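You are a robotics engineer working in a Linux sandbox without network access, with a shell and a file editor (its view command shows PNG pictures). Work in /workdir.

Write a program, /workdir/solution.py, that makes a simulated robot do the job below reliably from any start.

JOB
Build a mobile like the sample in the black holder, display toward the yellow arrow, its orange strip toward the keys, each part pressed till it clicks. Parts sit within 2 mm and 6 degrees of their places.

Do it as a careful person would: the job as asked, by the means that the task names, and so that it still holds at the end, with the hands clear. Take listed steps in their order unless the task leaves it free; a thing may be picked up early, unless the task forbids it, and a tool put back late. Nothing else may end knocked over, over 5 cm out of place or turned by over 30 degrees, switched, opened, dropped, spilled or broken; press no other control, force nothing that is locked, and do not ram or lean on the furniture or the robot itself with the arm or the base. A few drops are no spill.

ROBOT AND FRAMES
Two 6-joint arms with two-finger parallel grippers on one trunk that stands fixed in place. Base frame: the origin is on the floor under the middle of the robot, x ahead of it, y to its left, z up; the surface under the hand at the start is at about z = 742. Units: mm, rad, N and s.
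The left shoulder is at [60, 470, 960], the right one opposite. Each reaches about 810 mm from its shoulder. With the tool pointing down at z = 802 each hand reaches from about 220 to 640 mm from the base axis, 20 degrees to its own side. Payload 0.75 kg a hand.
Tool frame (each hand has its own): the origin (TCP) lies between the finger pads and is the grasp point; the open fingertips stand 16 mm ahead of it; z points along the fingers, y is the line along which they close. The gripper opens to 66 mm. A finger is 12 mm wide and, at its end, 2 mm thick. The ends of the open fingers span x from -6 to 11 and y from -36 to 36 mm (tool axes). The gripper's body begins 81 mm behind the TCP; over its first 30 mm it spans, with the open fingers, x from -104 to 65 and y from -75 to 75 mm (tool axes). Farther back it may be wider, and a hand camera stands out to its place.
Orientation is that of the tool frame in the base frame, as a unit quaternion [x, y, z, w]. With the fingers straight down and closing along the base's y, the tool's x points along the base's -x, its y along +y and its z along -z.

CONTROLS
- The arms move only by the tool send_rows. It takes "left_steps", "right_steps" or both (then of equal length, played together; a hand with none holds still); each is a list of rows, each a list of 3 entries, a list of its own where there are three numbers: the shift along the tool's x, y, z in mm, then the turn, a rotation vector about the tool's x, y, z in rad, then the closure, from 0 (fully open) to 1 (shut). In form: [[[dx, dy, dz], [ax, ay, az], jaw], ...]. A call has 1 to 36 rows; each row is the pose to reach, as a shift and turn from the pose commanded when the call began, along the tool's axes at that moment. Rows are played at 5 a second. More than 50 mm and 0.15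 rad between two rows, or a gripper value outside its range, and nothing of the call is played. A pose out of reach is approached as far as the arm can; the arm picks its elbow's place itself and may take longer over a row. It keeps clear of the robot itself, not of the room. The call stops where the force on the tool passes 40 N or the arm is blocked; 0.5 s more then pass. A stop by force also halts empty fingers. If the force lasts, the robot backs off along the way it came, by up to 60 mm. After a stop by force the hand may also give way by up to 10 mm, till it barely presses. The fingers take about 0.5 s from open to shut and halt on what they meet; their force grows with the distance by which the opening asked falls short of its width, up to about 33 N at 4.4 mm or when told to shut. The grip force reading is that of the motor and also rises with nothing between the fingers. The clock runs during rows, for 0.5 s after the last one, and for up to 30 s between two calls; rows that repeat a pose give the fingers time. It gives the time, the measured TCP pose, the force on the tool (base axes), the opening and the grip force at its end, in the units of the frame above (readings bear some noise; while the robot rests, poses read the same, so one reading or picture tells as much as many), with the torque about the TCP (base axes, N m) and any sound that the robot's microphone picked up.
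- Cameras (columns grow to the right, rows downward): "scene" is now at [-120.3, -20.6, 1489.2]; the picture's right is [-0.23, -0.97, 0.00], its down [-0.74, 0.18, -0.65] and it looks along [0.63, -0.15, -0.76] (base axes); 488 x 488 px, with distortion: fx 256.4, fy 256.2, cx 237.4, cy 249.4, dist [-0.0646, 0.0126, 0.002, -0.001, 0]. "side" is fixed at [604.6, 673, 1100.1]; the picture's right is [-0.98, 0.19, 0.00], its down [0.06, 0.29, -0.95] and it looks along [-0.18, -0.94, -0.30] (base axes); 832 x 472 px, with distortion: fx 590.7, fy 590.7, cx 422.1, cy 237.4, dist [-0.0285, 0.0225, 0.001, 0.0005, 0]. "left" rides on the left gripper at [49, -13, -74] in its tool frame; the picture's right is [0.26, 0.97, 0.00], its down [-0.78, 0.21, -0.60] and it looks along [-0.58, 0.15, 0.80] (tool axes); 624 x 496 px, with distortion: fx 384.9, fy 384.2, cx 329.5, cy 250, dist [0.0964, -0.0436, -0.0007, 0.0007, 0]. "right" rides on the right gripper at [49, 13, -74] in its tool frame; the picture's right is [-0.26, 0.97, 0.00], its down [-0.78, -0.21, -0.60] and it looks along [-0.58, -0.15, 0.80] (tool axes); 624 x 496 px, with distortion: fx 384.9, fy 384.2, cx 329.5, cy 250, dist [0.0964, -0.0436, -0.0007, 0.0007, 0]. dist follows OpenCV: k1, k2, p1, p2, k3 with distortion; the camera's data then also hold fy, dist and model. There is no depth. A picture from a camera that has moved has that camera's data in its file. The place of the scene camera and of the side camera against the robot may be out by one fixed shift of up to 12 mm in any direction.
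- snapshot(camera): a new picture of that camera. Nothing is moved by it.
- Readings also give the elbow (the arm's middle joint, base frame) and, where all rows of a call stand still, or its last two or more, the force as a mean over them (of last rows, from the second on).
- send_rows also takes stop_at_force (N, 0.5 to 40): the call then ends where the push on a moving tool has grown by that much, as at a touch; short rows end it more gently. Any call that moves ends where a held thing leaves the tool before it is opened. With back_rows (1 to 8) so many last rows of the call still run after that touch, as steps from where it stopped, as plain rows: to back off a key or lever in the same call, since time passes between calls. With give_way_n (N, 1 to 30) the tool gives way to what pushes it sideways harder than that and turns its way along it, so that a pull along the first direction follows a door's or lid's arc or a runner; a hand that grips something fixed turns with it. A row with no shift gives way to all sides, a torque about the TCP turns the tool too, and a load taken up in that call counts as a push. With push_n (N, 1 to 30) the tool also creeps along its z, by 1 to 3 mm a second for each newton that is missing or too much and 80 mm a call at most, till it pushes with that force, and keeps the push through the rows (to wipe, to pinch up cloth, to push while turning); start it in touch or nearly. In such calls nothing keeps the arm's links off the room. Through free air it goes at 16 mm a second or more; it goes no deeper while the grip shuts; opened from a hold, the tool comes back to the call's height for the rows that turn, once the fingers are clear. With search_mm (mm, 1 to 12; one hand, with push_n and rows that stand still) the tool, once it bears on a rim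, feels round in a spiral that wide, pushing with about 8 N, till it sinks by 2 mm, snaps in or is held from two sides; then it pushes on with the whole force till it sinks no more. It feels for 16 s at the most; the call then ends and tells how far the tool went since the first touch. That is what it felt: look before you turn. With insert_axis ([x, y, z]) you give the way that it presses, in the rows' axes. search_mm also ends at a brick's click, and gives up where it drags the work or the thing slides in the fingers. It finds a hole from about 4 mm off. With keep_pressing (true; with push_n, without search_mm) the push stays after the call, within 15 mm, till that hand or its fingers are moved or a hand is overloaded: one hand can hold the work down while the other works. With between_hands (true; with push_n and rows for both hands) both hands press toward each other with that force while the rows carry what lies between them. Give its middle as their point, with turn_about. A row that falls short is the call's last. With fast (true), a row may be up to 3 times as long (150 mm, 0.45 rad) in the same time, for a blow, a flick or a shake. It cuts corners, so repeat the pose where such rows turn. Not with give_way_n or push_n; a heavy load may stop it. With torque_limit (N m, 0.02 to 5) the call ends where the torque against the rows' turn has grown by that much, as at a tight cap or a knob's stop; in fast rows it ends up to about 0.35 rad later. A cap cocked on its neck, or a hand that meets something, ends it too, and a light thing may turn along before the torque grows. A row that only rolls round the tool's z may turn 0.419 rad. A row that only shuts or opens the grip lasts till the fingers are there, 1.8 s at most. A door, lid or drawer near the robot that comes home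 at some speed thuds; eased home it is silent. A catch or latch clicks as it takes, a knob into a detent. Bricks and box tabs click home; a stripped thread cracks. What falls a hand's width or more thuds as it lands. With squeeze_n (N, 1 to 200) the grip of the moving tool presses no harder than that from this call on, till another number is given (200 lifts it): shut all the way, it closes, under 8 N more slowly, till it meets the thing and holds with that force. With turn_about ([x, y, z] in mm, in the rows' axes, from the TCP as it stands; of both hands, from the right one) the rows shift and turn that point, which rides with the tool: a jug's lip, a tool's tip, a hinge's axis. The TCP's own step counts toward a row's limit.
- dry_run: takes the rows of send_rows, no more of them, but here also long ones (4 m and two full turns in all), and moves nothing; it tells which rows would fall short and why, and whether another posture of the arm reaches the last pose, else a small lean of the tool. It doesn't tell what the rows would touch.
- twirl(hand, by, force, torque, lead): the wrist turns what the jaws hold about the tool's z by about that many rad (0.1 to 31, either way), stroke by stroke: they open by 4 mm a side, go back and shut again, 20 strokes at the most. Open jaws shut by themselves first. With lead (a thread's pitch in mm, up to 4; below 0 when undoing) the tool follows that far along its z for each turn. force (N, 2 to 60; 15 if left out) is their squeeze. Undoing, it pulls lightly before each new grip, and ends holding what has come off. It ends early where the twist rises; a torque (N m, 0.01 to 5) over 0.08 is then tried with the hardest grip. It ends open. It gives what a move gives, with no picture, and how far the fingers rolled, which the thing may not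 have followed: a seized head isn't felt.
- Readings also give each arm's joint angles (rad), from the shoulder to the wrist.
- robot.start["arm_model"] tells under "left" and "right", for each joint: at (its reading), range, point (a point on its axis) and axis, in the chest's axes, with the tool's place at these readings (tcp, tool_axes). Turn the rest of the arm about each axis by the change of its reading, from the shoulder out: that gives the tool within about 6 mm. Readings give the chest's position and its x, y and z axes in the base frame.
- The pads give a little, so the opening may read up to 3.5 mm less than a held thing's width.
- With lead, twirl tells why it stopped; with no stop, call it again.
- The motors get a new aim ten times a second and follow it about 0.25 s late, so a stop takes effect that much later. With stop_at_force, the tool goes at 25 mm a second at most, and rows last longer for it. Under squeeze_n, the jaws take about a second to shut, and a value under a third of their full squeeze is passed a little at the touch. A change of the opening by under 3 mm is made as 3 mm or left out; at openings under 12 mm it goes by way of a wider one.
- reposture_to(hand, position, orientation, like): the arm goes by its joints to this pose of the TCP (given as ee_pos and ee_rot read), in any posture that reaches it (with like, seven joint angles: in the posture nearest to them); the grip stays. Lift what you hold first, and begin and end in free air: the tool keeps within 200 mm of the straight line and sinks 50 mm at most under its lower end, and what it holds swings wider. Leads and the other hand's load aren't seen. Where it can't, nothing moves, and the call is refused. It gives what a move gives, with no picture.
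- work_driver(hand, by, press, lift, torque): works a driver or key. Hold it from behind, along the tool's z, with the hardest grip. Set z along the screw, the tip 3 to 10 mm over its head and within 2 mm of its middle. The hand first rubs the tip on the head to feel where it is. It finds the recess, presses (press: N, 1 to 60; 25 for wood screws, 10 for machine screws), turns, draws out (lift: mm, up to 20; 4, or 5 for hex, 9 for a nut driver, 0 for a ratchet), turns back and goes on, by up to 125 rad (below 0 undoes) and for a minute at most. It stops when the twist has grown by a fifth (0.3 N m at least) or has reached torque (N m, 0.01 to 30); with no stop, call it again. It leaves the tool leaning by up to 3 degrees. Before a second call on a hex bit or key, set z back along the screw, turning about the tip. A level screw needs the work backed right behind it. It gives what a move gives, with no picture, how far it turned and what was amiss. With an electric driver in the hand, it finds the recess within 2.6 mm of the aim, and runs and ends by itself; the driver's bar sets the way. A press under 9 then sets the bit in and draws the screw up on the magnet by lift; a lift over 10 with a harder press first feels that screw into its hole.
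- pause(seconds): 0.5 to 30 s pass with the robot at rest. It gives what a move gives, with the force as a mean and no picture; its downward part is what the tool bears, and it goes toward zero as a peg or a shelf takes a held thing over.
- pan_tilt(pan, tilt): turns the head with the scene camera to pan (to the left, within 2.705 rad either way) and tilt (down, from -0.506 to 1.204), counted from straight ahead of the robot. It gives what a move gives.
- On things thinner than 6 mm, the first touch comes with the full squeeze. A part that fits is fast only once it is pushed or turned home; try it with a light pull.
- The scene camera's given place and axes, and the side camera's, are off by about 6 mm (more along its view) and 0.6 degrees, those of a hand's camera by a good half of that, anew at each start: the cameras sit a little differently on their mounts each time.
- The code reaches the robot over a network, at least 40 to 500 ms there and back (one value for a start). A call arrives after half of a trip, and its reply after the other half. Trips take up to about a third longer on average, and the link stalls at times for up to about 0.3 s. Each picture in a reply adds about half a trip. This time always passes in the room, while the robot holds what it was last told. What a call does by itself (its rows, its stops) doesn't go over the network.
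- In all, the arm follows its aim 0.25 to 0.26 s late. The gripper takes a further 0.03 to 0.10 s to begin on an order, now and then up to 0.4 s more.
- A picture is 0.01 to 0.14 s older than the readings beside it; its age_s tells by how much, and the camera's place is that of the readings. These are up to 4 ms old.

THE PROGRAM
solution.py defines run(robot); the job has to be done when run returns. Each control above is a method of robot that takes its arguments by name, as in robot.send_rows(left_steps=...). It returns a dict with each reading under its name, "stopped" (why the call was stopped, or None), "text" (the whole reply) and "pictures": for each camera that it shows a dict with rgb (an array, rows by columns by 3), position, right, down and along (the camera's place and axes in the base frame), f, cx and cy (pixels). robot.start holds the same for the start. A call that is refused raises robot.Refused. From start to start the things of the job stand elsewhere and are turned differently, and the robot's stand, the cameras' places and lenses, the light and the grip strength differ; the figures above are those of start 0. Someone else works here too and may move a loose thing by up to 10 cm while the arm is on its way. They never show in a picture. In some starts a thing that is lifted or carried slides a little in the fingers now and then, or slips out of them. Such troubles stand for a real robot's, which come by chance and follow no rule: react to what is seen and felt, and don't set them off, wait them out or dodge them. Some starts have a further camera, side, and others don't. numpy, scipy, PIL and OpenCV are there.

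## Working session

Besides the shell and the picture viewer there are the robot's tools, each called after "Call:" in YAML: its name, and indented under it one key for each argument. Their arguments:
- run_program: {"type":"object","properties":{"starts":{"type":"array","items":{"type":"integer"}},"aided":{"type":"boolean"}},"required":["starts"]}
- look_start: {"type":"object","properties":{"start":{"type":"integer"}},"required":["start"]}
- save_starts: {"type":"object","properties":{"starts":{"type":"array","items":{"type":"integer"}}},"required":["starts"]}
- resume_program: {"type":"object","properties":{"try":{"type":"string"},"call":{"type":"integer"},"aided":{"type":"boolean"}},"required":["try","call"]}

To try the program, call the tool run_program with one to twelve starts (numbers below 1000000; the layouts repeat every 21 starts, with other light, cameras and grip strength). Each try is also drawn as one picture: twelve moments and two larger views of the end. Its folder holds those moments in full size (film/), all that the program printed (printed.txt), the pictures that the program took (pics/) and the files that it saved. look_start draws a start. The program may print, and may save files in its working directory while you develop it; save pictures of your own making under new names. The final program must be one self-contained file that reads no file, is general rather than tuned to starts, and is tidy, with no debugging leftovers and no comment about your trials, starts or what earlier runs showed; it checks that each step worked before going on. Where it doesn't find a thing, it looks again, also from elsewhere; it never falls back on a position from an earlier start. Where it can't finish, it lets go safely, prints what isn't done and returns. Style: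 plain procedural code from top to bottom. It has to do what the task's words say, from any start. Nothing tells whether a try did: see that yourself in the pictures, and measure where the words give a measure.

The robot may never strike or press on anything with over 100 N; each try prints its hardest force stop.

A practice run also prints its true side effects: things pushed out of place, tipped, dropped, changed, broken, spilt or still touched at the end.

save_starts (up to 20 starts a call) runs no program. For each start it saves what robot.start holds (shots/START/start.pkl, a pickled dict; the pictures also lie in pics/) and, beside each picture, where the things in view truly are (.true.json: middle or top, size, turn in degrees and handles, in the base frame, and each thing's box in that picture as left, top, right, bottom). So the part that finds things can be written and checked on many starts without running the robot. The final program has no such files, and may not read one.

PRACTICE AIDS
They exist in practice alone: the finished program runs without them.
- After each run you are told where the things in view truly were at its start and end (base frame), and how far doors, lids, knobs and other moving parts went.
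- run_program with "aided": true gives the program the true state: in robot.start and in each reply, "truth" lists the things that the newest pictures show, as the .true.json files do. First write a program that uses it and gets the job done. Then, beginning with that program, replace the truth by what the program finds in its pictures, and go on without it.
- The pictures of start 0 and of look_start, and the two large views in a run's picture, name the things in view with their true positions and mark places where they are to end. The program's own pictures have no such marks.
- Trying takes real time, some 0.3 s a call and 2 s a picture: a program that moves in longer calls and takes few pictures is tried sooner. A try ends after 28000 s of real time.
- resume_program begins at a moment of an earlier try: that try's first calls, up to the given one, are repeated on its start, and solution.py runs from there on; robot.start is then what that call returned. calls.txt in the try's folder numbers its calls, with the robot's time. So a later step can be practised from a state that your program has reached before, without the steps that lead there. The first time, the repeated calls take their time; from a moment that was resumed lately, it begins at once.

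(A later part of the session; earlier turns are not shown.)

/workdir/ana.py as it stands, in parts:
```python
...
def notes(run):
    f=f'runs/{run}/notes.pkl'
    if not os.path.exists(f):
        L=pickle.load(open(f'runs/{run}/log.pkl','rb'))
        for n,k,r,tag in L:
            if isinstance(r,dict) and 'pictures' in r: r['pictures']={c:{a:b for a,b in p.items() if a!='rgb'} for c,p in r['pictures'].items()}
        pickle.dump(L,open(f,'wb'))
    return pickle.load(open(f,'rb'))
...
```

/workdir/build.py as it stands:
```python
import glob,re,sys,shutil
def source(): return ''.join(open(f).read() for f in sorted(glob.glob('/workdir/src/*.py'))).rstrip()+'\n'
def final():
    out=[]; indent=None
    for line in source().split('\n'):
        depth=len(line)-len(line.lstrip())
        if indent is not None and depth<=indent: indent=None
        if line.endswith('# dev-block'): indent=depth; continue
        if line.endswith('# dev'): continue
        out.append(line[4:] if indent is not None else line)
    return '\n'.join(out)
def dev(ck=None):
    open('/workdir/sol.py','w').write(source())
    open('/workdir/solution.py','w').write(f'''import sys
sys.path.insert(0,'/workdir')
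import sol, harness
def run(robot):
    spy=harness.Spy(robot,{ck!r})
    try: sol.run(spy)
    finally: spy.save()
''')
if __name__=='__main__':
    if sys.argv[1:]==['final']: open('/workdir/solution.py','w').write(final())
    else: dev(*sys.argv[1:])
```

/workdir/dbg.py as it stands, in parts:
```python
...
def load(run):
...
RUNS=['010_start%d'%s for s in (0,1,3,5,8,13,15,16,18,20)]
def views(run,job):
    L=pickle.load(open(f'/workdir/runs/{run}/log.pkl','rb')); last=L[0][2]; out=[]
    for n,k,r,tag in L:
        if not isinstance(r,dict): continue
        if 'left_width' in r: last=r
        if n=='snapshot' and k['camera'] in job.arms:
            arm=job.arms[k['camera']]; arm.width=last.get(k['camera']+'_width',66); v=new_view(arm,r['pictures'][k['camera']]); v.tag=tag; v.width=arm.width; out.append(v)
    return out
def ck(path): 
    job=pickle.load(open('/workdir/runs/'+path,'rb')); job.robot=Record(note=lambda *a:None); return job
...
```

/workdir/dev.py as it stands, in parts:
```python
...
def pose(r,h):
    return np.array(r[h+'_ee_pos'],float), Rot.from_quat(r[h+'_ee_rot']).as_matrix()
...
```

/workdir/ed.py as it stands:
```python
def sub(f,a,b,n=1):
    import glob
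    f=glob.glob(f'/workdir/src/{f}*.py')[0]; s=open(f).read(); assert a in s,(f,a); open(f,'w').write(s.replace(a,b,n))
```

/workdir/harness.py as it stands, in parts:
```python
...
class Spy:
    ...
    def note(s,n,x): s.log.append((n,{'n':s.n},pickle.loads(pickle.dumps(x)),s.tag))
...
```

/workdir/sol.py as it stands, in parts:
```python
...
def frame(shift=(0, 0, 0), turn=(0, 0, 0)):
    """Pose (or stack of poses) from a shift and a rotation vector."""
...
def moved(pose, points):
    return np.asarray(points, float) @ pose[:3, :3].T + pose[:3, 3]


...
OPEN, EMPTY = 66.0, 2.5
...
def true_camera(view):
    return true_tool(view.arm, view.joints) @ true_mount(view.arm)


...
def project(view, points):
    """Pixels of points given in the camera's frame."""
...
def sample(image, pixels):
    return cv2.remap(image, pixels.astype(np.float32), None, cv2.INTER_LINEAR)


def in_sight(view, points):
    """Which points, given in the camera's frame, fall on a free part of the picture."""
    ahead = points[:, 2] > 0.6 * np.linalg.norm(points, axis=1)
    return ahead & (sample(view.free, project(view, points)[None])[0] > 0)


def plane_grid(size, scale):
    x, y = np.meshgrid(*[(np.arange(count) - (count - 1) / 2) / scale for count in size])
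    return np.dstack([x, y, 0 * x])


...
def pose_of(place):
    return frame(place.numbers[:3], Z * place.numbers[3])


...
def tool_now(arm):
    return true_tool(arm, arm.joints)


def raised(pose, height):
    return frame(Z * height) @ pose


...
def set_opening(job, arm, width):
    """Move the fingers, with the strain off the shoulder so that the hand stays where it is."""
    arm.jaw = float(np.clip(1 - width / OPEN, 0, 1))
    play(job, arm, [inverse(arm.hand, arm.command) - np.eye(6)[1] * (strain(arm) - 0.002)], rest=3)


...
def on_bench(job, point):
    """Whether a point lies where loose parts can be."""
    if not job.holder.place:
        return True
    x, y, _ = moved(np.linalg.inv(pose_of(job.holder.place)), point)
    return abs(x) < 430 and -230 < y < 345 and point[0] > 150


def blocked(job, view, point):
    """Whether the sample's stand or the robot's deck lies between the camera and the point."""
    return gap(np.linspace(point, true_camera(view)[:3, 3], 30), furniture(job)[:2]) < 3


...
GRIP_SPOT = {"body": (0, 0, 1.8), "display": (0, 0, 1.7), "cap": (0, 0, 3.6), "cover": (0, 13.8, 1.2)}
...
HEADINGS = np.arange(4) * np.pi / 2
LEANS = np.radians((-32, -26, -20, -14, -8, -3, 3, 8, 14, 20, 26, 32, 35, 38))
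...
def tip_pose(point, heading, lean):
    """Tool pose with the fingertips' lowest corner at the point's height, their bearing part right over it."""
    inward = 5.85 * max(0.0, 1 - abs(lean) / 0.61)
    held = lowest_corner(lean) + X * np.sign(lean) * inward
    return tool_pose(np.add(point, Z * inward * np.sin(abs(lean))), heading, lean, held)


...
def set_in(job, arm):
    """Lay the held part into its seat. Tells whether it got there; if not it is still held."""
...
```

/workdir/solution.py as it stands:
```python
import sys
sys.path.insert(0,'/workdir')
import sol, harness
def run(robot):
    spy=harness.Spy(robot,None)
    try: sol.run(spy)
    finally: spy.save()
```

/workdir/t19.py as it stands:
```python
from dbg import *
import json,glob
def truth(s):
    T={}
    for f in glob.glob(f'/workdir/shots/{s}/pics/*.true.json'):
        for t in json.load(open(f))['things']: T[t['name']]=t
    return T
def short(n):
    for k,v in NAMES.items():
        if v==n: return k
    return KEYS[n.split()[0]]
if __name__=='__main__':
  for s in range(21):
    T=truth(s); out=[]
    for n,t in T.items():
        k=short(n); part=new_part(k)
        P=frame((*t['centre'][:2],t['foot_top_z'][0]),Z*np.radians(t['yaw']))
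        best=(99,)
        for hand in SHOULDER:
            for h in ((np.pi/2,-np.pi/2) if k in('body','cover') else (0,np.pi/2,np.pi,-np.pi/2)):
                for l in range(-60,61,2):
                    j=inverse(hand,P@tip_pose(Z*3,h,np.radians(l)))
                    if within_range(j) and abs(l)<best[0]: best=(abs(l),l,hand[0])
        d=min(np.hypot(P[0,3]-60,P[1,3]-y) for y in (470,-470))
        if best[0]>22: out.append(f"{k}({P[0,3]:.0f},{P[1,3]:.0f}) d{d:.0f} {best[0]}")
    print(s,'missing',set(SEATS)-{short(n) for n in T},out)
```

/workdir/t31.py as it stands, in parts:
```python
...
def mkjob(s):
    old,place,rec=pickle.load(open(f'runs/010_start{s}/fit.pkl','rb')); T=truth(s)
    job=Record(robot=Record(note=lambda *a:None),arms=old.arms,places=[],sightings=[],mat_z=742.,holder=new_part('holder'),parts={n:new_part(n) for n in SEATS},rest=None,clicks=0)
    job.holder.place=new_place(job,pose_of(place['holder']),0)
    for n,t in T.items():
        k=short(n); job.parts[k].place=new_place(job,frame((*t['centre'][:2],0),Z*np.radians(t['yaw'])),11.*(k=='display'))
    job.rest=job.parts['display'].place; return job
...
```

```bash
cd /workdir && OPENBLAS_NUM_THREADS=1 python - <<'E'
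from t19 import *
for run,s,c in (('021_start13',13,'body'),('021_start3',3,'body')):
    job=ck(f'{run}/ck_{c}.pkl'); T=truth(s)
    print([ (short(n),*(job.parts[short(n)].place.numbers[:2]-t['centre'][:2]).round(1).tolist()) for n,t in T.items()])
for run in RUNS:
    old,place,rec=pickle.load(open(f'runs/{run}/fit.pkl','rb')); s=int(run.split('start')[1]); T=truth(s)
    d=np.array([place[short(n)].numbers[:2]-t['centre'][:2] for n,t in T.items() if short(n) in place]); print(s,np.median(d,0),d.std(0))
E
```

```text
[('body', 6.3, 0.5), ('display', -233.6, -165.1), ('call', 5.9, 0.3), ('end', 6.0, 0.0), ('1', 6.2, 0.2), ('2', 6.1, 0.4), ('3', 5.4, 0.4), ('4', 6.5, 0.2), ('5', 6.2, 0.5), ('6', 6.4, 0.5), ('7', 6.2, 0.4), ('8', 5.7, -0.1), ('9', 6.6, -0.5), ('*', 5.7, 0.1), ('0', 5.5, 0.3), ('#', 6.1, 0.0)]
[('body', -0.4, 0.2), ('display', -1.6, 0.9), ('call', -0.3, 0.8), ('end', -0.4, 0.4), ('1', -0.3, 1.3), ('2', -0.3, 0.1), ('3', -0.2, 1.0), ('4', 0.5, 1.9), ('5', -0.3, 1.6), ('6', -0.9, 1.4), ('7', -0.2, 1.5), ('8', -0.1, 0.5), ('9', 0.1, 0.8), ('*', 0.3, 1.8), ('0', -0.4, 0.9), ('#', 0.3, 1.1)]
0 [-104.38   12.51] [105.85  12.52]
1 [2.67 0.42] [0.33 0.6 ]
3 [-1.27  0.83] [0.6  0.34]
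5 [ 0.6  -0.02] [0.06 0.38]
8 [1.36 3.13] [0.05 0.38]
13 [6.3  0.05] [0.05 0.31]
15 [4.96 0.29] [0.46 0.23]
16 [0.29 0.24] [0.34 0.21]
18 [ 5.22 -1.07] [0.31 0.64]
20 [-0.68  4.4 ] [0.6  0.63]
```

```bash
cd /workdir && OPENBLAS_NUM_THREADS=1 python - <<'E'
from ana import *
np.set_printoptions(precision=2)
for n,k,r,tag in notes('021_start13'):
    if n=='observe': print(k['n'],[e for e in r[0] if e[0]=='display'],r[1],r[4].get('display'))
    if n=='large' and r[0]=='display': print('   ',r)
E
```

```text
6 [('display', np.float64(8.1))] [] [ 314.22 -100.35  753.03    3.08]
    ('display', np.float64(0.3516483516483517))
8 [] [] [ 321.8  -106.38  752.87    3.14]
    ('display', np.float64(0.743421052631579))
13 [] [] [ 323.47 -108.19  752.76    3.14]
15 [] [] [ 323.4  -107.93  752.73    3.14]
    ('display', np.float64(0.1388888888888889))
18 [] [] [ 323.45 -107.57  753.1     3.14]
23 [] [] [ 322.01 -108.53  752.96    3.14]
    ('display', np.float64(0.7171052631578947))
26 [] [] [ 320.26 -109.09  752.99    3.14]
    ('display', np.float64(0.34210526315789475))
28 [] [] [ 321.53 -108.55  753.03    3.14]
32 [] [] [ 321.24 -108.74  753.32    3.14]
    ('display', np.float64(0.8777777777777778))
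34 [('display', np.float64(0.8))] [] [ 321.06 -109.47  753.53    3.13]
36 [] [] [ 320.66 -109.3   753.74    3.13]
    ('display', np.float64(0.29605263157894735))
38 [] [] [ 320.46 -109.    753.79    3.13]
40 [] [] [ 320.33 -109.22  753.71    3.13]
42 [] [] [ 320.28 -109.36  753.83    3.13]
44 [] [] [ 319.92 -109.75  753.25    3.13]
46 [] [] [ 319.92 -109.77  753.22    3.13]
48 [] [] [ 319.86 -109.78  753.19    3.13]
    ('display', np.float64(0.6052631578947368))
53 [] [] [ 320.16 -109.97  753.16    3.13]
55 [] [] [ 320.32 -109.99  753.36    3.13]
57 [] [] [ 320.35 -110.01  753.39    3.13]
59 [] [] [ 320.39 -110.03  753.36    3.13]
61 [] [] [ 320.46 -110.03  753.41    3.13]
65 [] [] [ 320.46 -110.03  753.41    3.13]
67 [] [] [ 320.46 -110.03  753.41    3.13]
69 [] [] [ 320.46 -110.03  753.41    3.13]
72 [] [] [ 320.46 -110.03  753.41    3.13]
76 [] [] [ 320.46 -110.03  753.41    3.13]
    ('display', np.float64(0.40939597315436244))
78 [] [] [ 320.43 -110.13  753.24    3.13]
```

```bash
cd /workdir && cat > t33.py <<'E'
from t19 import *
from t31 import mkjob
good=[];bad=[]
for run in RUNS[int(sys.argv[1])::2]:
    s=int(run.split('start')[1]); job=mkjob(s); old,place,rec=pickle.load(open(f'runs/{run}/fit.pkl','rb'))
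    D=pose_of(place['display']); B=pose_of(place['body'])
    for v in views(run,job):
        C=np.linalg.inv(true_camera(v))
        for out,P in ((good,D),(bad,B@frame((0,34,7.4))),(bad,B@frame((0,-1,7.4),Z*np.pi))):
            pts=moved(C@P,plane_grid((17,13),.5).reshape(-1,3)+(0,2.25,4)); ok=in_sight(v,pts)
            if ok.mean()>.5 and np.linalg.norm(pts[0])<450:
                c=np.median(sample(v.rgb,project(v,pts[ok])[None])[0],0); out.append((c[0]/c[1],c[1],s))
for n,a in (('good',good),('bad',bad)):
    a=np.array(a); print(n,len(a),np.percentile(a[:,0],[0,2,10,50,90,98,100]))
E
(OPENBLAS_NUM_THREADS=1 python t33.py 0 & OPENBLAS_NUM_THREADS=1 python t33.py 1; wait)
```

```text
good 64 [0.54 0.56 0.65 0.83 0.91 0.93 1.  ]
bad 125 [0.46 0.49 0.52 0.62 0.75 0.83 0.9 ]
good 42 [0.83 0.83 0.86 0.88 0.92 0.92 0.92]
bad 124 [0.46 0.47 0.52 0.67 0.78 0.83 0.86]
```

```bash
cd /workdir && python - <<'E'
from ed import sub
sub('f','''    fits = [fit for fit in fits for pose in [camera @ fit.pose]
            if pose[2, 2] > 0.97 and on_bench(job, pose[:3, 3]) and not blocked(job, view, pose[:3, 3])]
''','''    fits = [fit for fit in fits for pose in [camera @ fit.pose]
            if pose[2, 2] > 0.97 and on_bench(job, pose[:3, 3]) and not blocked(job, view, pose[:3, 3])
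            and not (part.kind == "display" and may_be_keypad(job, pose))]
''')
sub('f','''def search_part(''','''def may_be_keypad(job, pose):
    """The body's empty keypad and orange strip can pass for a display."""
    body = job.parts["body"]
    return not body.place or np.linalg.norm(moved(np.linalg.inv(pose_of(body.place)), pose[:3, 3])[:2]) < 20


def search_part(''')
sub('g','''GRIP_SPOT = {"body": (0, 0, 1.8), "display": (0, 0, 1.7), "cap": (0, 0, 3.6), "cover": (0, 13.8, 1.2)}''',
'''GRIP_SPOTS = {"body": [(0, y, 1.8) for y in (0, -18, 18, -34, 34)], "display": [(0, 0, 1.7)], "cap": [(0, 0, 3.6)],
              "cover": [(0, y, 1.2) for y in (13.8, -10, 34, -30)]}''')
sub('g','''    return [Record(tool=tip_pose(GRIP_SPOT[part.kind], heading + skew, lean), heading=heading,
                   opening=min(OPEN, across + 12), cost=2 * (lean - 0.05) ** 2 + 3 * abs(skew))
            for heading, side in zip(HEADINGS, (length, width) * 2) for skew in skews for lean in LEANS
            for across in [side / np.cos(skew) + 11.7 * np.tan(abs(skew))] if across < OPEN - 3.5]''',
'''    spots = GRIP_SPOTS[part.kind]
    return [Record(tool=tip_pose(spot, heading + skew, lean), heading=heading, opening=min(OPEN, across + 12),
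                   cost=2 * (lean - 0.05) ** 2 + 3 * abs(skew) + 0.012 * abs(spot[1] - spots[0][1]))
            for heading, side in zip(HEADINGS, (length, width) * 2) for skew in skews
            for across in [side / np.cos(skew) + 11.7 * np.tan(abs(skew))] if across < OPEN - 3.5
            for spot in spots for lean in LEANS]''')
sub('g','''    set_opening(job, arm, 0)
    job.robot.note("grip"''','''    held = np.linalg.inv(tool_now(arm)) @ pose
    held[1, 3] = np.linalg.inv(grip.tool)[1, 3]
    set_opening(job, arm, 0)
    job.robot.note("grip"''')
sub('g','''    held = np.linalg.inv(tool_now(arm)) @ pose
    held[1, 3] = np.linalg.inv(grip.tool)[1, 3]
    arm.load,''','''    arm.load,''')
sub('g',"raised(tool, fall), middle, 0.4)","raised(tool, fall), middle, 0.6)")
sub('g',"set_in(job, arm) for _ in range(3)","set_in(job, arm) for _ in range(5)")
sub('g',"held[1, 3] = np.linalg.inv(grip.tool)[1, 3]","held[1, 3] = 0.0")
E
python build.py
```

```text
(no output)
```

Call:
run_program:
  starts: [0,1,2,4,5,6,7,8,9,10,13,15]
  aided: true

```text
start 0: the program ran to its end; ended at 1409 s after 506 calls; force stops 0; side effects: none; picture: runs/022_start0/film.png
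truly, at the start (base frame, mm): keypad phone body middle [438.0, 146.0, 749.0], turned -51.0 degrees; small display middle [618.0, 91.0, 755.0], turned -74.0 degrees; call keycap middle [353.0, 1.0, 745.0], turned 52.0 degrees; end keycap middle [517.0, -417.0, 745.0], turned 163.0 degrees; one keycap middle [426.0, -372.0, 745.0], turned -48.0 degrees; two keycap middle [627.0, -231.0, 745.0], turned -168.0 degrees; three keycap middle [344.0, -256.0, 745.0], turned 147.0 degrees; four keycap middle [569.0, -333.0, 745.0], turned 0.0 degrees; five keycap middle [332.0, -296.0, 745.0], turned -147.0 degrees; six keycap middle [602.0, -158.0, 745.0], turned 93.0 degrees; seven keycap middle [482.0, -167.0, 745.0], turned -166.0 degrees; eight keycap middle [314.0, 50.0, 745.0], turned -2.0 degrees; nine keycap middle [420.0, -198.0, 745.0], turned 152.0 degrees; star keycap middle [570.0, -156.0, 745.0], turned 108.0 degrees; zero keycap middle [539.0, 98.0, 745.0], turned 138.0 degrees; hash keycap middle [297.0, -202.0, 745.0], turned -150.0 degrees
truly, at the end (base frame, mm): keypad phone body middle [480.0, -30.0, 763.0], turned -90.0 degrees; small display middle [618.0, 91.0, 755.0], turned -74.0 degrees; call keycap middle [353.0, 1.0, 745.0], turned 52.0 degrees; end keycap middle [517.0, -417.0, 745.0], turned 163.0 degrees; one keycap middle [426.0, -372.0, 745.0], turned -48.0 degrees; two keycap middle [627.0, -231.0, 745.0], turned -168.0 degrees; three keycap middle [344.0, -256.0, 745.0], turned 147.0 degrees; four keycap middle [569.0, -333.0, 745.0], turned 0.0 degrees; five keycap middle [332.0, -296.0, 745.0], turned -147.0 degrees; six keycap middle [602.0, -158.0, 745.0], turned 93.0 degrees; seven keycap middle [482.0, -167.0, 745.0], turned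 -166.0 degrees; eight keycap middle [314.0, 50.0, 745.0], turned -2.0 degrees; nine keycap middle [420.0, -198.0, 745.0], turned 152.0 degrees; star keycap middle [570.0, -156.0, 745.0], turned 108.0 degrees; zero keycap middle [539.0, 98.0, 745.0], turned 138.0 degrees; hash keycap middle [297.0, -202.0, 745.0], turned -150.0 degrees
Stopped: the display could not be fitted. Not fitted: display, call, end, 1, 2, 3, 4, 5, 6, 7, 8, 9, *, 0, #, cover
calls 506 real 1021s cpu 132s

start 1: the program ran to its end; ended at 1330 s after 630 calls; force stops 0; side effects: none; picture: runs/022_start1/film.png
truly, at the start (base frame, mm): keypad phone body middle [259.0, 42.0, 749.0], turned -46.0 degrees; small display middle [378.0, 123.0, 755.0], turned -49.0 degrees; call keycap middle [524.0, 82.0, 745.0], turned 21.0 degrees; end keycap middle [508.0, -164.0, 745.0], turned -119.0 degrees; one keycap middle [463.0, -103.0, 745.0], turned 51.0 degrees; two keycap middle [424.0, 176.0, 745.0], turned -74.0 degrees; three keycap middle [314.0, -71.0, 745.0], turned -105.0 degrees; four keycap middle [475.0, -198.0, 745.0], turned -163.0 degrees; five keycap middle [514.0, -239.0, 745.0], turned 59.0 degrees; six keycap middle [525.0, -15.0, 745.0], turned -125.0 degrees; seven keycap middle [510.0, -87.0, 745.0], turned -30.0 degrees; eight keycap middle [404.0, -102.0, 745.0], turned -97.0 degrees; nine keycap middle [357.0, 216.0, 745.0], turned -105.0 degrees; star keycap middle [364.0, -38.0, 745.0], turned 171.0 degrees; zero keycap middle [585.0, 46.0, 745.0], turned -102.0 degrees; hash keycap middle [469.0, 194.0, 745.0], turned 122.0 degrees
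truly, at the end (base frame, mm): keypad phone body middle [431.0, 35.0, 763.0], turned -45.0 degrees; small display middle [455.0, 59.0, 765.0], turned -45.0 degrees; call keycap middle [419.0, 47.0, 767.0], turned -44.0 degrees; end keycap middle [443.0, 24.0, 767.0], turned -46.0 degrees; one keycap middle [410.0, 38.0, 767.0], turned -45.0 degrees; two keycap middle [422.0, 26.0, 767.0], turned -43.0 degrees; three keycap middle [434.0, 14.0, 767.0], turned -44.0 degrees; four keycap middle [401.0, 29.0, 767.0], turned -44.0 degrees; five keycap middle [413.0, 17.0, 767.0], turned -45.0 degrees; six keycap middle [424.0, 5.0, 767.0], turned -43.0 degrees; seven keycap middle [392.0, 19.0, 768.0], turned -50.0 degrees; eight keycap middle [404.0, -102.0, 745.0], turned -97.0 degrees; nine keycap middle [357.0, 216.0, 745.0], turned -105.0 degrees; star keycap middle [364.0, -38.0, 745.0], turned 171.0 degrees; zero keycap middle [585.0, 46.0, 745.0], turned -102.0 degrees; hash keycap middle [469.0, 194.0, 745.0], turned 122.0 degrees
7: the 7 slipped out of the fingers
Stopped: the 7 could not be found. Not fitted: 7, 8, 9, *, 0, #, cover
calls 630 real 1058s cpu 67s

start 2: the program ran to its end; ended at 536 s after 249 calls; force stops 0; side effects: none; picture: runs/022_start2/film.png
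truly, at the start (base frame, mm): keypad phone body middle [396.0, 87.0, 749.0], turned 107.0 degrees; small display middle [552.0, 79.0, 755.0], turned -72.0 degrees; call keycap middle [468.0, -235.0, 745.0], turned -73.0 degrees; end keycap middle [571.0, -256.0, 745.0], turned 4.0 degrees; one keycap middle [350.0, -59.0, 745.0], turned -15.0 degrees; two keycap middle [633.0, -151.0, 745.0], turned -79.0 degrees; three keycap middle [415.0, -285.0, 745.0], turned 102.0 degrees; four keycap middle [427.0, -188.0, 745.0], turned -31.0 degrees; five keycap middle [423.0, -396.0, 745.0], turned 180.0 degrees; six keycap middle [512.0, -289.0, 745.0], turned -154.0 degrees; seven keycap middle [479.0, -183.0, 745.0], turned 85.0 degrees; eight keycap middle [605.0, 44.0, 745.0], turned -59.0 degrees; nine keycap middle [391.0, -194.0, 745.0], turned 111.0 degrees; star keycap middle [334.0, -382.0, 745.0], turned -177.0 degrees; zero keycap middle [462.0, -113.0, 745.0], turned 45.0 degrees; hash keycap middle [304.0, -9.0, 745.0], turned -135.0 degrees
truly, at the end (base frame, mm): keypad phone body middle [480.0, -30.0, 763.0], turned -90.0 degrees; small display middle [514.0, -30.0, 766.0], turned -90.0 degrees; call keycap middle [468.0, -235.0, 745.0], turned -73.0 degrees; end keycap middle [571.0, -256.0, 745.0], turned 4.0 degrees; one keycap middle [350.0, -59.0, 745.0], turned -15.0 degrees; two keycap middle [633.0, -151.0, 745.0], turned -79.0 degrees; three keycap middle [415.0, -285.0, 745.0], turned 102.0 degrees; four keycap middle [427.0, -188.0, 745.0], turned -31.0 degrees; five keycap middle [423.0, -396.0, 745.0], turned 180.0 degrees; six keycap middle [512.0, -289.0, 745.0], turned -154.0 degrees; seven keycap middle [479.0, -183.0, 745.0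], turned 85.0 degrees; eight keycap middle [605.0, 44.0, 745.0], turned -59.0 degrees; nine keycap middle [391.0, -194.0, 745.0], turned 111.0 degrees; star keycap middle [334.0, -382.0, 745.0], turned -177.0 degrees; zero keycap middle [462.0, -113.0, 745.0], turned 45.0 degrees; hash keycap middle [304.0, -9.0, 745.0], turned -135.0 degrees
display: no grip reaches the display
display: no grip reaches the display
display: no grip reaches the display
Stopped: the display could not be fitted. Not fitted: display, call, end, 1, 2, 3, 4, 5, 6, 7, 8, 9, *, 0, #, cover
calls 249 real 456s cpu 62s

start 4: the program ran to its end; ended at 573 s after 296 calls; force stops 0; side effects: none; picture: runs/022_start4/film.png
truly, at the start (base frame, mm): keypad phone body middle [269.0, 134.0, 749.0], turned -43.0 degrees; small display middle [371.0, 256.0, 755.0], turned -51.0 degrees; call keycap middle [572.0, 116.0, 745.0], turned -113.0 degrees; end keycap middle [501.0, 68.0, 745.0], turned 15.0 degrees; one keycap middle [622.0, -193.0, 745.0], turned -37.0 degrees; two keycap middle [653.0, 175.0, 745.0], turned -36.0 degrees; three keycap middle [426.0, -56.0, 745.0], turned 174.0 degrees; four keycap middle [540.0, -187.0, 745.0], turned 99.0 degrees; five keycap middle [358.0, -41.0, 745.0], turned 69.0 degrees; six keycap middle [477.0, -82.0, 745.0], turned -49.0 degrees; seven keycap middle [469.0, -29.0, 745.0], turned 45.0 degrees; eight keycap middle [632.0, 30.0, 745.0], turned -42.0 degrees; nine keycap middle [457.0, 247.0, 745.0], turned -100.0 degrees; star keycap middle [613.0, -62.0, 745.0], turned -153.0 degrees; zero keycap middle [323.0, 25.0, 745.0], turned 97.0 degrees; hash keycap middle [454.0, -180.0, 745.0], turned -31.0 degrees
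truly, at the end (base frame, mm): keypad phone body middle [431.0, 106.0, 763.0], turned -45.0 degrees; small display middle [455.0, 130.0, 765.0], turned -45.0 degrees; call keycap middle [419.0, 118.0, 767.0], turned -45.0 degrees; end keycap middle [443.0, 94.0, 767.0], turned -45.0 degrees; one keycap middle [410.0, 108.0, 767.0], turned -45.0 degrees; two keycap middle [653.0, 175.0, 745.0], turned -36.0 degrees; three keycap middle [426.0, -56.0, 745.0], turned 174.0 degrees; four keycap middle [540.0, -187.0, 745.0], turned 99.0 degrees; five keycap middle [358.0, -41.0, 745.0], turned 69.0 degrees; six keycap middle [477.0, -82.0, 745.0], turned -49.0 degrees; seven keycap middle [469.0, -29.0, 745.0], turned 45.0 degrees; eight keycap middle [632.0, 30.0, 745.0], turned -42.0 degrees; nine keycap middle [457.0, 247.0, 745.0], turned -100.0 degrees; star keycap middle [613.0, -62.0, 745.0], turned -153.0 degrees; zero keycap middle [323.0, 25.0, 745.0], turned 97.0 degrees; hash keycap middle [454.0, -180.0, 745.0], turned -31.0 degrees
2: no grip reaches the 2
2: no grip reaches the 2
2: no grip reaches the 2
2: no grip reaches the 2
2: no grip reaches the 2
2: no grip reaches the 2
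2: no grip reaches the 2
2: no grip reaches the 2
2: no grip reaches the 2
2: no grip reaches the 2
2: no grip reaches the 2
2: no grip reaches the 2
2: no grip reaches the 2
2: no grip reaches the 2
2: no grip reaches the 2
2: no grip reaches the 2
2: no grip reaches the 2
2: no grip reaches the 2
2: no grip reaches the 2
2: no grip reaches the 2
Stopped: the 2 could not be fitted. Not fitted: 2, 3, 4, 5, 6, 7, 8, 9, *, 0, #, cover
calls 296 real 460s cpu 48s

start 5: the program ran to its end; ended at 428 s after 201 calls; force stops 0; side effects: none; picture: runs/022_start5/film.png
truly, at the start (base frame, mm): keypad phone body middle [421.0, 103.0, 749.0], turned -80.0 degrees; small display middle [634.0, 70.0, 755.0], turned -87.0 degrees; call keycap middle [441.0, -361.0, 745.0], turned 55.0 degrees; end keycap middle [594.0, -162.0, 745.0], turned -140.0 degrees; one keycap middle [548.0, -413.0, 745.0], turned -82.0 degrees; two keycap middle [343.0, -188.0, 745.0], turned -95.0 degrees; three keycap middle [542.0, -99.0, 745.0], turned -21.0 degrees; four keycap middle [386.0, -119.0, 745.0], turned -105.0 degrees; five keycap middle [528.0, -251.0, 745.0], turned -38.0 degrees; six keycap middle [593.0, -226.0, 745.0], turned -142.0 degrees; seven keycap middle [324.0, -152.0, 745.0], turned 34.0 degrees; eight keycap middle [612.0, -91.0, 745.0], turned 150.0 degrees; nine keycap middle [348.0, 12.0, 745.0], turned -21.0 degrees; star keycap middle [464.0, -237.0, 745.0], turned 100.0 degrees; zero keycap middle [553.0, 70.0, 745.0], turned -143.0 degrees; hash keycap middle [458.0, -113.0, 745.0], turned 125.0 degrees
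truly, at the end (base frame, mm): keypad phone body middle [480.0, -30.0, 763.0], turned -90.0 degrees; small display middle [634.0, 70.0, 755.0], turned -87.0 degrees; call keycap middle [441.0, -361.0, 745.0], turned 55.0 degrees; end keycap middle [594.0, -162.0, 745.0], turned -140.0 degrees; one keycap middle [548.0, -413.0, 745.0], turned -82.0 degrees; two keycap middle [343.0, -188.0, 745.0], turned -95.0 degrees; three keycap middle [542.0, -99.0, 745.0], turned -21.0 degrees; four keycap middle [386.0, -119.0, 745.0], turned -105.0 degrees; five keycap middle [528.0, -251.0, 745.0], turned -38.0 degrees; six keycap middle [593.0, -226.0, 745.0], turned -142.0 degrees; seven keycap middle [324.0, -152.0, 745.0], turned 34.0 degrees; eight keycap middle [612.0, -91.0, 745.0], turned 150.0 degrees; nine keycap middle [348.0, 12.0, 745.0], turned -21.0 degrees; star keycap middle [464.0, -237.0, 745.0], turned 100.0 degrees; zero keycap middle [553.0, 70.0, 745.0], turned -143.0 degrees; hash keycap middle [458.0, -113.0, 745.0], turned 125.0 degrees
Stopped: the display could not be fitted. Not fitted: display, call, end, 1, 2, 3, 4, 5, 6, 7, 8, 9, *, 0, #, cover
calls 201 real 436s cpu 87s

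start 6: the program ran to its end; ended at 1607 s after 758 calls; force stops 0; side effects: none; picture: runs/022_start6/film.png
truly, at the start (base frame, mm): keypad phone body middle [368.0, 104.0, 749.0], turned -89.0 degrees; small display middle [525.0, 101.0, 755.0], turned -96.0 degrees; call keycap middle [565.0, -113.0, 745.0], turned 112.0 degrees; end keycap middle [303.0, -18.0, 745.0], turned -9.0 degrees; one keycap middle [382.0, -385.0, 745.0], turned 55.0 degrees; two keycap middle [419.0, -255.0, 745.0], turned 48.0 degrees; three keycap middle [325.0, -228.0, 745.0], turned 166.0 degrees; four keycap middle [369.0, -315.0, 745.0], turned 25.0 degrees; five keycap middle [604.0, -124.0, 745.0], turned -140.0 degrees; six keycap middle [466.0, -207.0, 745.0], turned 30.0 degrees; seven keycap middle [504.0, -166.0, 745.0], turned -150.0 degrees; eight keycap middle [522.0, -300.0, 745.0], turned -128.0 degrees; nine keycap middle [340.0, -38.0, 745.0], turned -81.0 degrees; star keycap middle [641.0, -324.0, 745.0], turned 1.0 degrees; zero keycap middle [404.0, -115.0, 745.0], turned -48.0 degrees; hash keycap middle [302.0, -160.0, 745.0], turned 56.0 degrees
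truly, at the end (base frame, mm): keypad phone body middle [480.0, -30.0, 763.0], turned -90.0 degrees; small display middle [514.0, -30.0, 765.0], turned -90.0 degrees; call keycap middle [480.0, -14.0, 767.0], turned -90.0 degrees; end keycap middle [480.0, -47.0, 767.0], turned -91.0 degrees; one keycap middle [467.0, -14.0, 767.0], turned -90.0 degrees; two keycap middle [467.0, -30.0, 767.0], turned -91.0 degrees; three keycap middle [467.0, -47.0, 767.0], turned -91.0 degrees; four keycap middle [454.0, -14.0, 767.0], turned -89.0 degrees; five keycap middle [454.0, -30.0, 767.0], turned -89.0 degrees; six keycap middle [479.0, -166.0, 748.0], turned -21.0 degrees; seven keycap middle [504.0, -166.0, 745.0], turned -150.0 degrees; eight keycap middle [522.0, -300.0, 745.0], turned -128.0 degrees; nine keycap middle [340.0, -38.0, 745.0], turned -81.0 degrees; star keycap middle [641.0, -324.0, 745.0], turned 1.0 degrees; zero keycap middle [404.0, -115.0, 745.0], turned -48.0 degrees; hash keycap middle [302.0, -160.0, 745.0], turned 56.0 degrees
body: the body slipped out of the fingers
6: the 6 slipped out of the fingers
Stopped: the 6 could not be found. Not fitted: 6, 7, 8, 9, *, 0, #, cover
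calls 758 real 1225s cpu 80s

start 7: the program ran to its end; ended at 1622 s after 992 calls; force stops 0; side effects: none; picture: runs/022_start7/film.png
truly, at the start (base frame, mm): keypad phone body middle [376.0, 62.0, 749.0], turned -80.0 degrees; small display middle [560.0, 117.0, 755.0], turned -108.0 degrees; call keycap middle [484.0, -251.0, 745.0], turned -127.0 degrees; end keycap middle [528.0, -288.0, 745.0], turned -68.0 degrees; one keycap middle [580.0, -423.0, 745.0], turned 33.0 degrees; two keycap middle [549.0, -240.0, 745.0], turned -85.0 degrees; three keycap middle [298.0, -28.0, 745.0], turned 152.0 degrees; four keycap middle [411.0, -114.0, 745.0], turned -160.0 degrees; five keycap middle [351.0, -185.0, 745.0], turned 15.0 degrees; six keycap middle [480.0, -126.0, 745.0], turned -73.0 degrees; seven keycap middle [392.0, -152.0, 745.0], turned 97.0 degrees; eight keycap middle [487.0, -339.0, 745.0], turned 46.0 degrees; nine keycap middle [407.0, -261.0, 745.0], turned -76.0 degrees; star keycap middle [364.0, -62.0, 745.0], turned 17.0 degrees; zero keycap middle [337.0, -360.0, 745.0], turned -50.0 degrees; hash keycap middle [579.0, -166.0, 745.0], turned -146.0 degrees
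truly, at the end (base frame, mm): keypad phone body middle [480.0, -30.0, 763.0], turned -90.0 degrees; small display middle [514.0, -30.0, 765.0], turned -89.0 degrees; call keycap middle [480.0, -13.0, 767.0], turned -89.0 degrees; end keycap middle [480.0, -47.0, 767.0], turned -90.0 degrees; one keycap middle [467.0, -13.0, 767.0], turned -90.0 degrees; two keycap middle [467.0, -30.0, 767.0], turned -91.0 degrees; three keycap middle [467.0, -47.0, 767.0], turned -89.0 degrees; four keycap middle [454.0, -13.0, 767.0], turned -92.0 degrees; five keycap middle [454.0, -30.0, 767.0], turned -90.0 degrees; six keycap middle [454.0, -47.0, 767.0], turned -93.0 degrees; seven keycap middle [441.0, -13.0, 767.0], turned -89.0 degrees; eight keycap middle [441.0, -30.0, 767.0], turned -89.0 degrees; nine keycap middle [441.0, -47.0, 767.0], turned -90.0 degrees; star keycap middle [428.0, -13.0, 767.0], turned -90.0 degrees; zero keycap middle [428.0, -30.0, 767.0], turned -90.0 degrees; hash keycap middle [428.0, -47.0, 767.0], turned -91.0 degrees
display: the fingers did not get down to the display
6: the fingers did not get down to the 6
calls 992 real 1310s cpu 83s

start 8: the program ran to its end; ended at 755 s after 271 calls; force stops 0; side effects: none; picture: runs/022_start8/film.png
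truly, at the start (base frame, mm): keypad phone body middle [379.0, 112.0, 749.0], turned -108.0 degrees; small display middle [531.0, 151.0, 755.0], turned -128.0 degrees; call keycap middle [594.0, -77.0, 745.0], turned 148.0 degrees; end keycap middle [324.0, -239.0, 745.0], turned -169.0 degrees; one keycap middle [432.0, -117.0, 745.0], turned 13.0 degrees; two keycap middle [442.0, -385.0, 745.0], turned -173.0 degrees; three keycap middle [314.0, -270.0, 745.0], turned -100.0 degrees; four keycap middle [351.0, -86.0, 745.0], turned 65.0 degrees; five keycap middle [363.0, -182.0, 745.0], turned -169.0 degrees; six keycap middle [396.0, -321.0, 745.0], turned 69.0 degrees; seven keycap middle [494.0, -167.0, 745.0], turned -143.0 degrees; eight keycap middle [479.0, -206.0, 745.0], turned 76.0 degrees; nine keycap middle [475.0, -416.0, 745.0], turned -117.0 degrees; star keycap middle [335.0, -37.0, 745.0], turned 63.0 degrees; zero keycap middle [346.0, -397.0, 745.0], turned 107.0 degrees; hash keycap middle [297.0, -162.0, 745.0], turned 124.0 degrees
truly, at the end (base frame, mm): keypad phone body middle [395.0, 69.0, 753.0], turned 57.0 degrees; small display middle [531.0, 151.0, 755.0], turned -128.0 degrees; call keycap middle [594.0, -77.0, 745.0], turned 148.0 degrees; end keycap middle [324.0, -239.0, 745.0], turned -169.0 degrees; one keycap middle [432.0, -117.0, 745.0], turned 13.0 degrees; two keycap middle [442.0, -385.0, 745.0], turned -173.0 degrees; three keycap middle [314.0, -270.0, 745.0], turned -100.0 degrees; four keycap middle [351.0, -86.0, 745.0], turned 65.0 degrees; five keycap middle [363.0, -182.0, 745.0], turned -169.0 degrees; six keycap middle [396.0, -321.0, 745.0], turned 69.0 degrees; seven keycap middle [494.0, -167.0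, 745.0], turned -143.0 degrees; eight keycap middle [479.0, -206.0, 745.0], turned 76.0 degrees; nine keycap middle [475.0, -416.0, 745.0], turned -117.0 degrees; star keycap middle [335.0, -37.0, 745.0], turned 63.0 degrees; zero keycap middle [346.0, -397.0, 745.0], turned 107.0 degrees; hash keycap middle [297.0, -162.0, 745.0], turned 124.0 degrees
body: the body slipped out of the fingers
Stopped: the body could not be found. Not fitted: body, display, call, end, 1, 2, 3, 4, 5, 6, 7, 8, 9, *, 0, #, cover
calls 271 real 597s cpu 104s

start 9: the program ran to its end; ended at 1480 s after 883 calls; force stops 0; side effects: none; picture: runs/022_start9/film.png
truly, at the start (base frame, mm): keypad phone body middle [372.0, 111.0, 749.0], turned -86.0 degrees; small display middle [530.0, 147.0, 755.0], turned -81.0 degrees; call keycap middle [486.0, -126.0, 745.0], turned 3.0 degrees; end keycap middle [522.0, -209.0, 745.0], turned -36.0 degrees; one keycap middle [518.0, -138.0, 745.0], turned 145.0 degrees; two keycap middle [569.0, 38.0, 745.0], turned 118.0 degrees; three keycap middle [419.0, 44.0, 745.0], turned -45.0 degrees; four keycap middle [352.0, -231.0, 745.0], turned -118.0 degrees; five keycap middle [538.0, -315.0, 745.0], turned 63.0 degrees; six keycap middle [611.0, -334.0, 745.0], turned -64.0 degrees; seven keycap middle [365.0, -49.0, 745.0], turned 115.0 degrees; eight keycap middle [581.0, -68.0, 745.0], turned 66.0 degrees; nine keycap middle [424.0, -229.0, 745.0], turned -130.0 degrees; star keycap middle [575.0, -193.0, 745.0], turned 172.0 degrees; zero keycap middle [481.0, -246.0, 745.0], turned -104.0 degrees; hash keycap middle [363.0, 38.0, 745.0], turned 5.0 degrees
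truly, at the end (base frame, mm): keypad phone body middle [480.0, -30.0, 763.0], turned -90.0 degrees; small display middle [514.0, -30.0, 765.0], turned -90.0 degrees; call keycap middle [480.0, -13.0, 767.0], turned -91.0 degrees; end keycap middle [480.0, -46.0, 767.0], turned -90.0 degrees; one keycap middle [467.0, -13.0, 767.0], turned -90.0 degrees; two keycap middle [467.0, -30.0, 767.0], turned -90.0 degrees; three keycap middle [467.0, -46.0, 767.0], turned -91.0 degrees; four keycap middle [454.0, -13.0, 767.0], turned -90.0 degrees; five keycap middle [454.0, -30.0, 767.0], turned -90.0 degrees; six keycap middle [454.0, -46.0, 767.0], turned -91.0 degrees; seven keycap middle [441.0, -13.0, 767.0], turned -90.0 degrees; eight keycap middle [441.0, -30.0, 767.0], turned -90.0 degrees; nine keycap middle [441.0, -46.0, 767.0], turned -89.0 degrees; star keycap middle [428.0, -13.0, 767.0], turned -90.0 degrees; zero keycap middle [428.0, -30.0, 767.0], turned -90.0 degrees; hash keycap middle [428.0, -46.0, 767.0], turned -90.0 degrees
calls 883 real 1146s cpu 77s

start 10: the program ran to its end; ended at 1167 s after 817 calls; force stops 0; side effects: none; picture: runs/022_start10/film.png
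truly, at the start (base frame, mm): keypad phone body middle [364.0, 93.0, 749.0], turned -83.0 degrees; small display middle [471.0, 94.0, 755.0], turned -93.0 degrees; call keycap middle [297.0, 9.0, 745.0], turned -46.0 degrees; end keycap middle [587.0, -251.0, 745.0], turned 167.0 degrees; one keycap middle [431.0, -150.0, 745.0], turned 158.0 degrees; two keycap middle [536.0, -137.0, 745.0], turned 81.0 degrees; three keycap middle [406.0, -111.0, 745.0], turned 51.0 degrees; four keycap middle [461.0, -326.0, 745.0], turned -179.0 degrees; five keycap middle [372.0, -291.0, 745.0], turned -10.0 degrees; six keycap middle [420.0, -356.0, 745.0], turned 50.0 degrees; seven keycap middle [342.0, -132.0, 745.0], turned 122.0 degrees; eight keycap middle [466.0, -104.0, 745.0], turned 23.0 degrees; nine keycap middle [467.0, -154.0, 745.0], turned -147.0 degrees; star keycap middle [477.0, -270.0, 745.0], turned 90.0 degrees; zero keycap middle [332.0, -89.0, 745.0], turned -58.0 degrees; hash keycap middle [591.0, -128.0, 745.0], turned 161.0 degrees
truly, at the end (base frame, mm): keypad phone body middle [480.0, -30.0, 763.0], turned -90.0 degrees; small display middle [514.0, -30.0, 765.0], turned -90.0 degrees; call keycap middle [480.0, -13.0, 767.0], turned -89.0 degrees; end keycap middle [480.0, -46.0, 767.0], turned -90.0 degrees; one keycap middle [467.0, -13.0, 767.0], turned -90.0 degrees; two keycap middle [467.0, -30.0, 767.0], turned -90.0 degrees; three keycap middle [467.0, -46.0, 767.0], turned -90.0 degrees; four keycap middle [454.0, -13.0, 767.0], turned -89.0 degrees; five keycap middle [372.0, -291.0, 745.0], turned -10.0 degrees; six keycap middle [420.0, -356.0, 745.0], turned 50.0 degrees; seven keycap middle [342.0, -132.0, 745.0], turned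 122.0 degrees; eight keycap middle [466.0, -104.0, 745.0], turned 23.0 degrees; nine keycap middle [467.0, -154.0, 745.0], turned -147.0 degrees; star keycap middle [477.0, -270.0, 745.0], turned 90.0 degrees; zero keycap middle [332.0, -89.0, 745.0], turned -58.0 degrees; hash keycap middle [591.0, -128.0, 745.0], turned 161.0 degrees
Stopped: the 4 could not be fitted. Not fitted: 4, 5, 6, 7, 8, 9, *, 0, #, cover
calls 817 real 986s cpu 75s

start 13: the program ran to its end; ended at 646 s after 324 calls; force stops 0; side effects: none; picture: runs/022_start13/film.png
truly, at the start (base frame, mm): keypad phone body middle [311.0, -111.0, 749.0], turned -1.0 degrees; small display middle [554.0, 55.0, 755.0], turned -111.0 degrees; call keycap middle [344.0, -317.0, 745.0], turned -60.0 degrees; end keycap middle [595.0, -161.0, 745.0], turned -53.0 degrees; one keycap middle [385.0, -451.0, 745.0], turned -25.0 degrees; two keycap middle [553.0, -107.0, 745.0], turned -174.0 degrees; three keycap middle [548.0, -279.0, 745.0], turned -74.0 degrees; four keycap middle [547.0, -144.0, 745.0], turned -30.0 degrees; five keycap middle [300.0, -7.0, 745.0], turned -100.0 degrees; six keycap middle [349.0, -403.0, 745.0], turned -56.0 degrees; seven keycap middle [390.0, -227.0, 745.0], turned -151.0 degrees; eight keycap middle [496.0, 25.0, 745.0], turned -1.0 degrees; nine keycap middle [396.0, 66.0, 745.0], turned -116.0 degrees; star keycap middle [474.0, -234.0, 745.0], turned 127.0 degrees; zero keycap middle [415.0, -173.0, 745.0], turned -147.0 degrees; hash keycap middle [265.0, -17.0, 745.0], turned -179.0 degrees
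truly, at the end (base frame, mm): keypad phone body middle [430.0, -80.0, 763.0], turned -90.0 degrees; small display middle [464.0, -80.0, 765.0], turned -90.0 degrees; call keycap middle [430.0, -64.0, 767.0], turned -90.0 degrees; end keycap middle [430.0, -97.0, 767.0], turned -90.0 degrees; one keycap middle [417.0, -64.0, 767.0], turned -90.0 degrees; two keycap middle [553.0, -107.0, 745.0], turned -174.0 degrees; three keycap middle [548.0, -279.0, 745.0], turned -74.0 degrees; four keycap middle [547.0, -144.0, 745.0], turned -30.0 degrees; five keycap middle [300.0, -7.0, 745.0], turned -100.0 degrees; six keycap middle [349.0, -403.0, 745.0], turned -56.0 degrees; seven keycap middle [390.0, -227.0, 745.0], turned -151.0 degrees; eight keycap middle [496.0, 25.0, 745.0], turned -1.0 degrees; nine keycap middle [396.0, 66.0, 745.0], turned -116.0 degrees; star keycap middle [474.0, -234.0, 745.0], turned 127.0 degrees; zero keycap middle [415.0, -173.0, 745.0], turned -147.0 degrees; hash keycap middle [265.0, -17.0, 745.0], turned -179.0 degrees
2: no grip reaches the 2
2: no grip reaches the 2
2: no grip reaches the 2
2: no grip reaches the 2
2: no grip reaches the 2
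2: no grip reaches the 2
2: no grip reaches the 2
2: no grip reaches the 2
2: no grip reaches the 2
2: no grip reaches the 2
2: no grip reaches the 2
2: no grip reaches the 2
2: no grip reaches the 2
2: no grip reaches the 2
2: no grip reaches the 2
2: no grip reaches the 2
2: no grip reaches the 2
2: no grip reaches the 2
2: no grip reaches the 2
2: no grip reaches the 2
Stopped: the 2 could not be fitted. Not fitted: 2, 3, 4, 5, 6, 7, 8, 9, *, 0, #, cover
calls 324 real 527s cpu 49s

start 15: the program ran to its end; ended at 2120 s after 1264 calls; force stops 0; side effects: none; picture: runs/022_start15/film.png
truly, at the start (base frame, mm): keypad phone body middle [313.0, 36.0, 749.0], turned -42.0 degrees; small display middle [353.0, 153.0, 755.0], turned -34.0 degrees; call keycap middle [608.0, -177.0, 745.0], turned -8.0 degrees; end keycap middle [479.0, 149.0, 745.0], turned 149.0 degrees; one keycap middle [530.0, -82.0, 745.0], turned 92.0 degrees; two keycap middle [315.0, -45.0, 745.0], turned -149.0 degrees; three keycap middle [543.0, -121.0, 745.0], turned -45.0 degrees; four keycap middle [564.0, 27.0, 745.0], turned 95.0 degrees; five keycap middle [406.0, -139.0, 745.0], turned -81.0 degrees; six keycap middle [610.0, -123.0, 745.0], turned -87.0 degrees; seven keycap middle [657.0, -185.0, 745.0], turned 160.0 degrees; nine keycap middle [439.0, 186.0, 745.0], turned 94.0 degrees; star keycap middle [576.0, -235.0, 745.0], turned 92.0 degrees; zero keycap middle [260.0, 101.0, 745.0], turned 122.0 degrees; hash keycap middle [580.0, 71.0, 745.0], turned -23.0 degrees; red front cover middle [246.0, 204.0, 745.0], turned -59.0 degrees
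truly, at the end (base frame, mm): keypad phone body middle [431.0, 36.0, 763.0], turned -45.0 degrees; small display middle [455.0, 60.0, 765.0], turned -45.0 degrees; call keycap middle [420.0, 48.0, 767.0], turned -45.0 degrees; end keycap middle [443.0, 24.0, 767.0], turned -45.0 degrees; one keycap middle [410.0, 38.0, 767.0], turned -45.0 degrees; two keycap middle [422.0, 27.0, 767.0], turned -46.0 degrees; three keycap middle [434.0, 15.0, 767.0], turned -45.0 degrees; four keycap middle [401.0, 29.0, 767.0], turned -45.0 degrees; five keycap middle [413.0, 18.0, 767.0], turned -45.0 degrees; six keycap middle [425.0, 6.0, 767.0], turned -45.0 degrees; seven keycap middle [392.0, 20.0, 767.0], turned -45.0 degrees; eight keycap middle [404.0, 8.0, 767.0], turned -45.0 degrees; nine keycap middle [415.0, -3.0, 767.0], turned -45.0 degrees; star keycap middle [383.0, 11.0, 767.0], turned -46.0 degrees; zero keycap middle [395.0, -1.0, 767.0], turned -46.0 degrees; hash keycap middle [406.0, -13.0, 767.0], turned -45.0 degrees
cover: the cover slipped out of the fingers
cover: the cover slipped out of the fingers
Stopped: the cover could not be found. Not fitted: cover
calls 1264 real 1593s cpu 159s
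```

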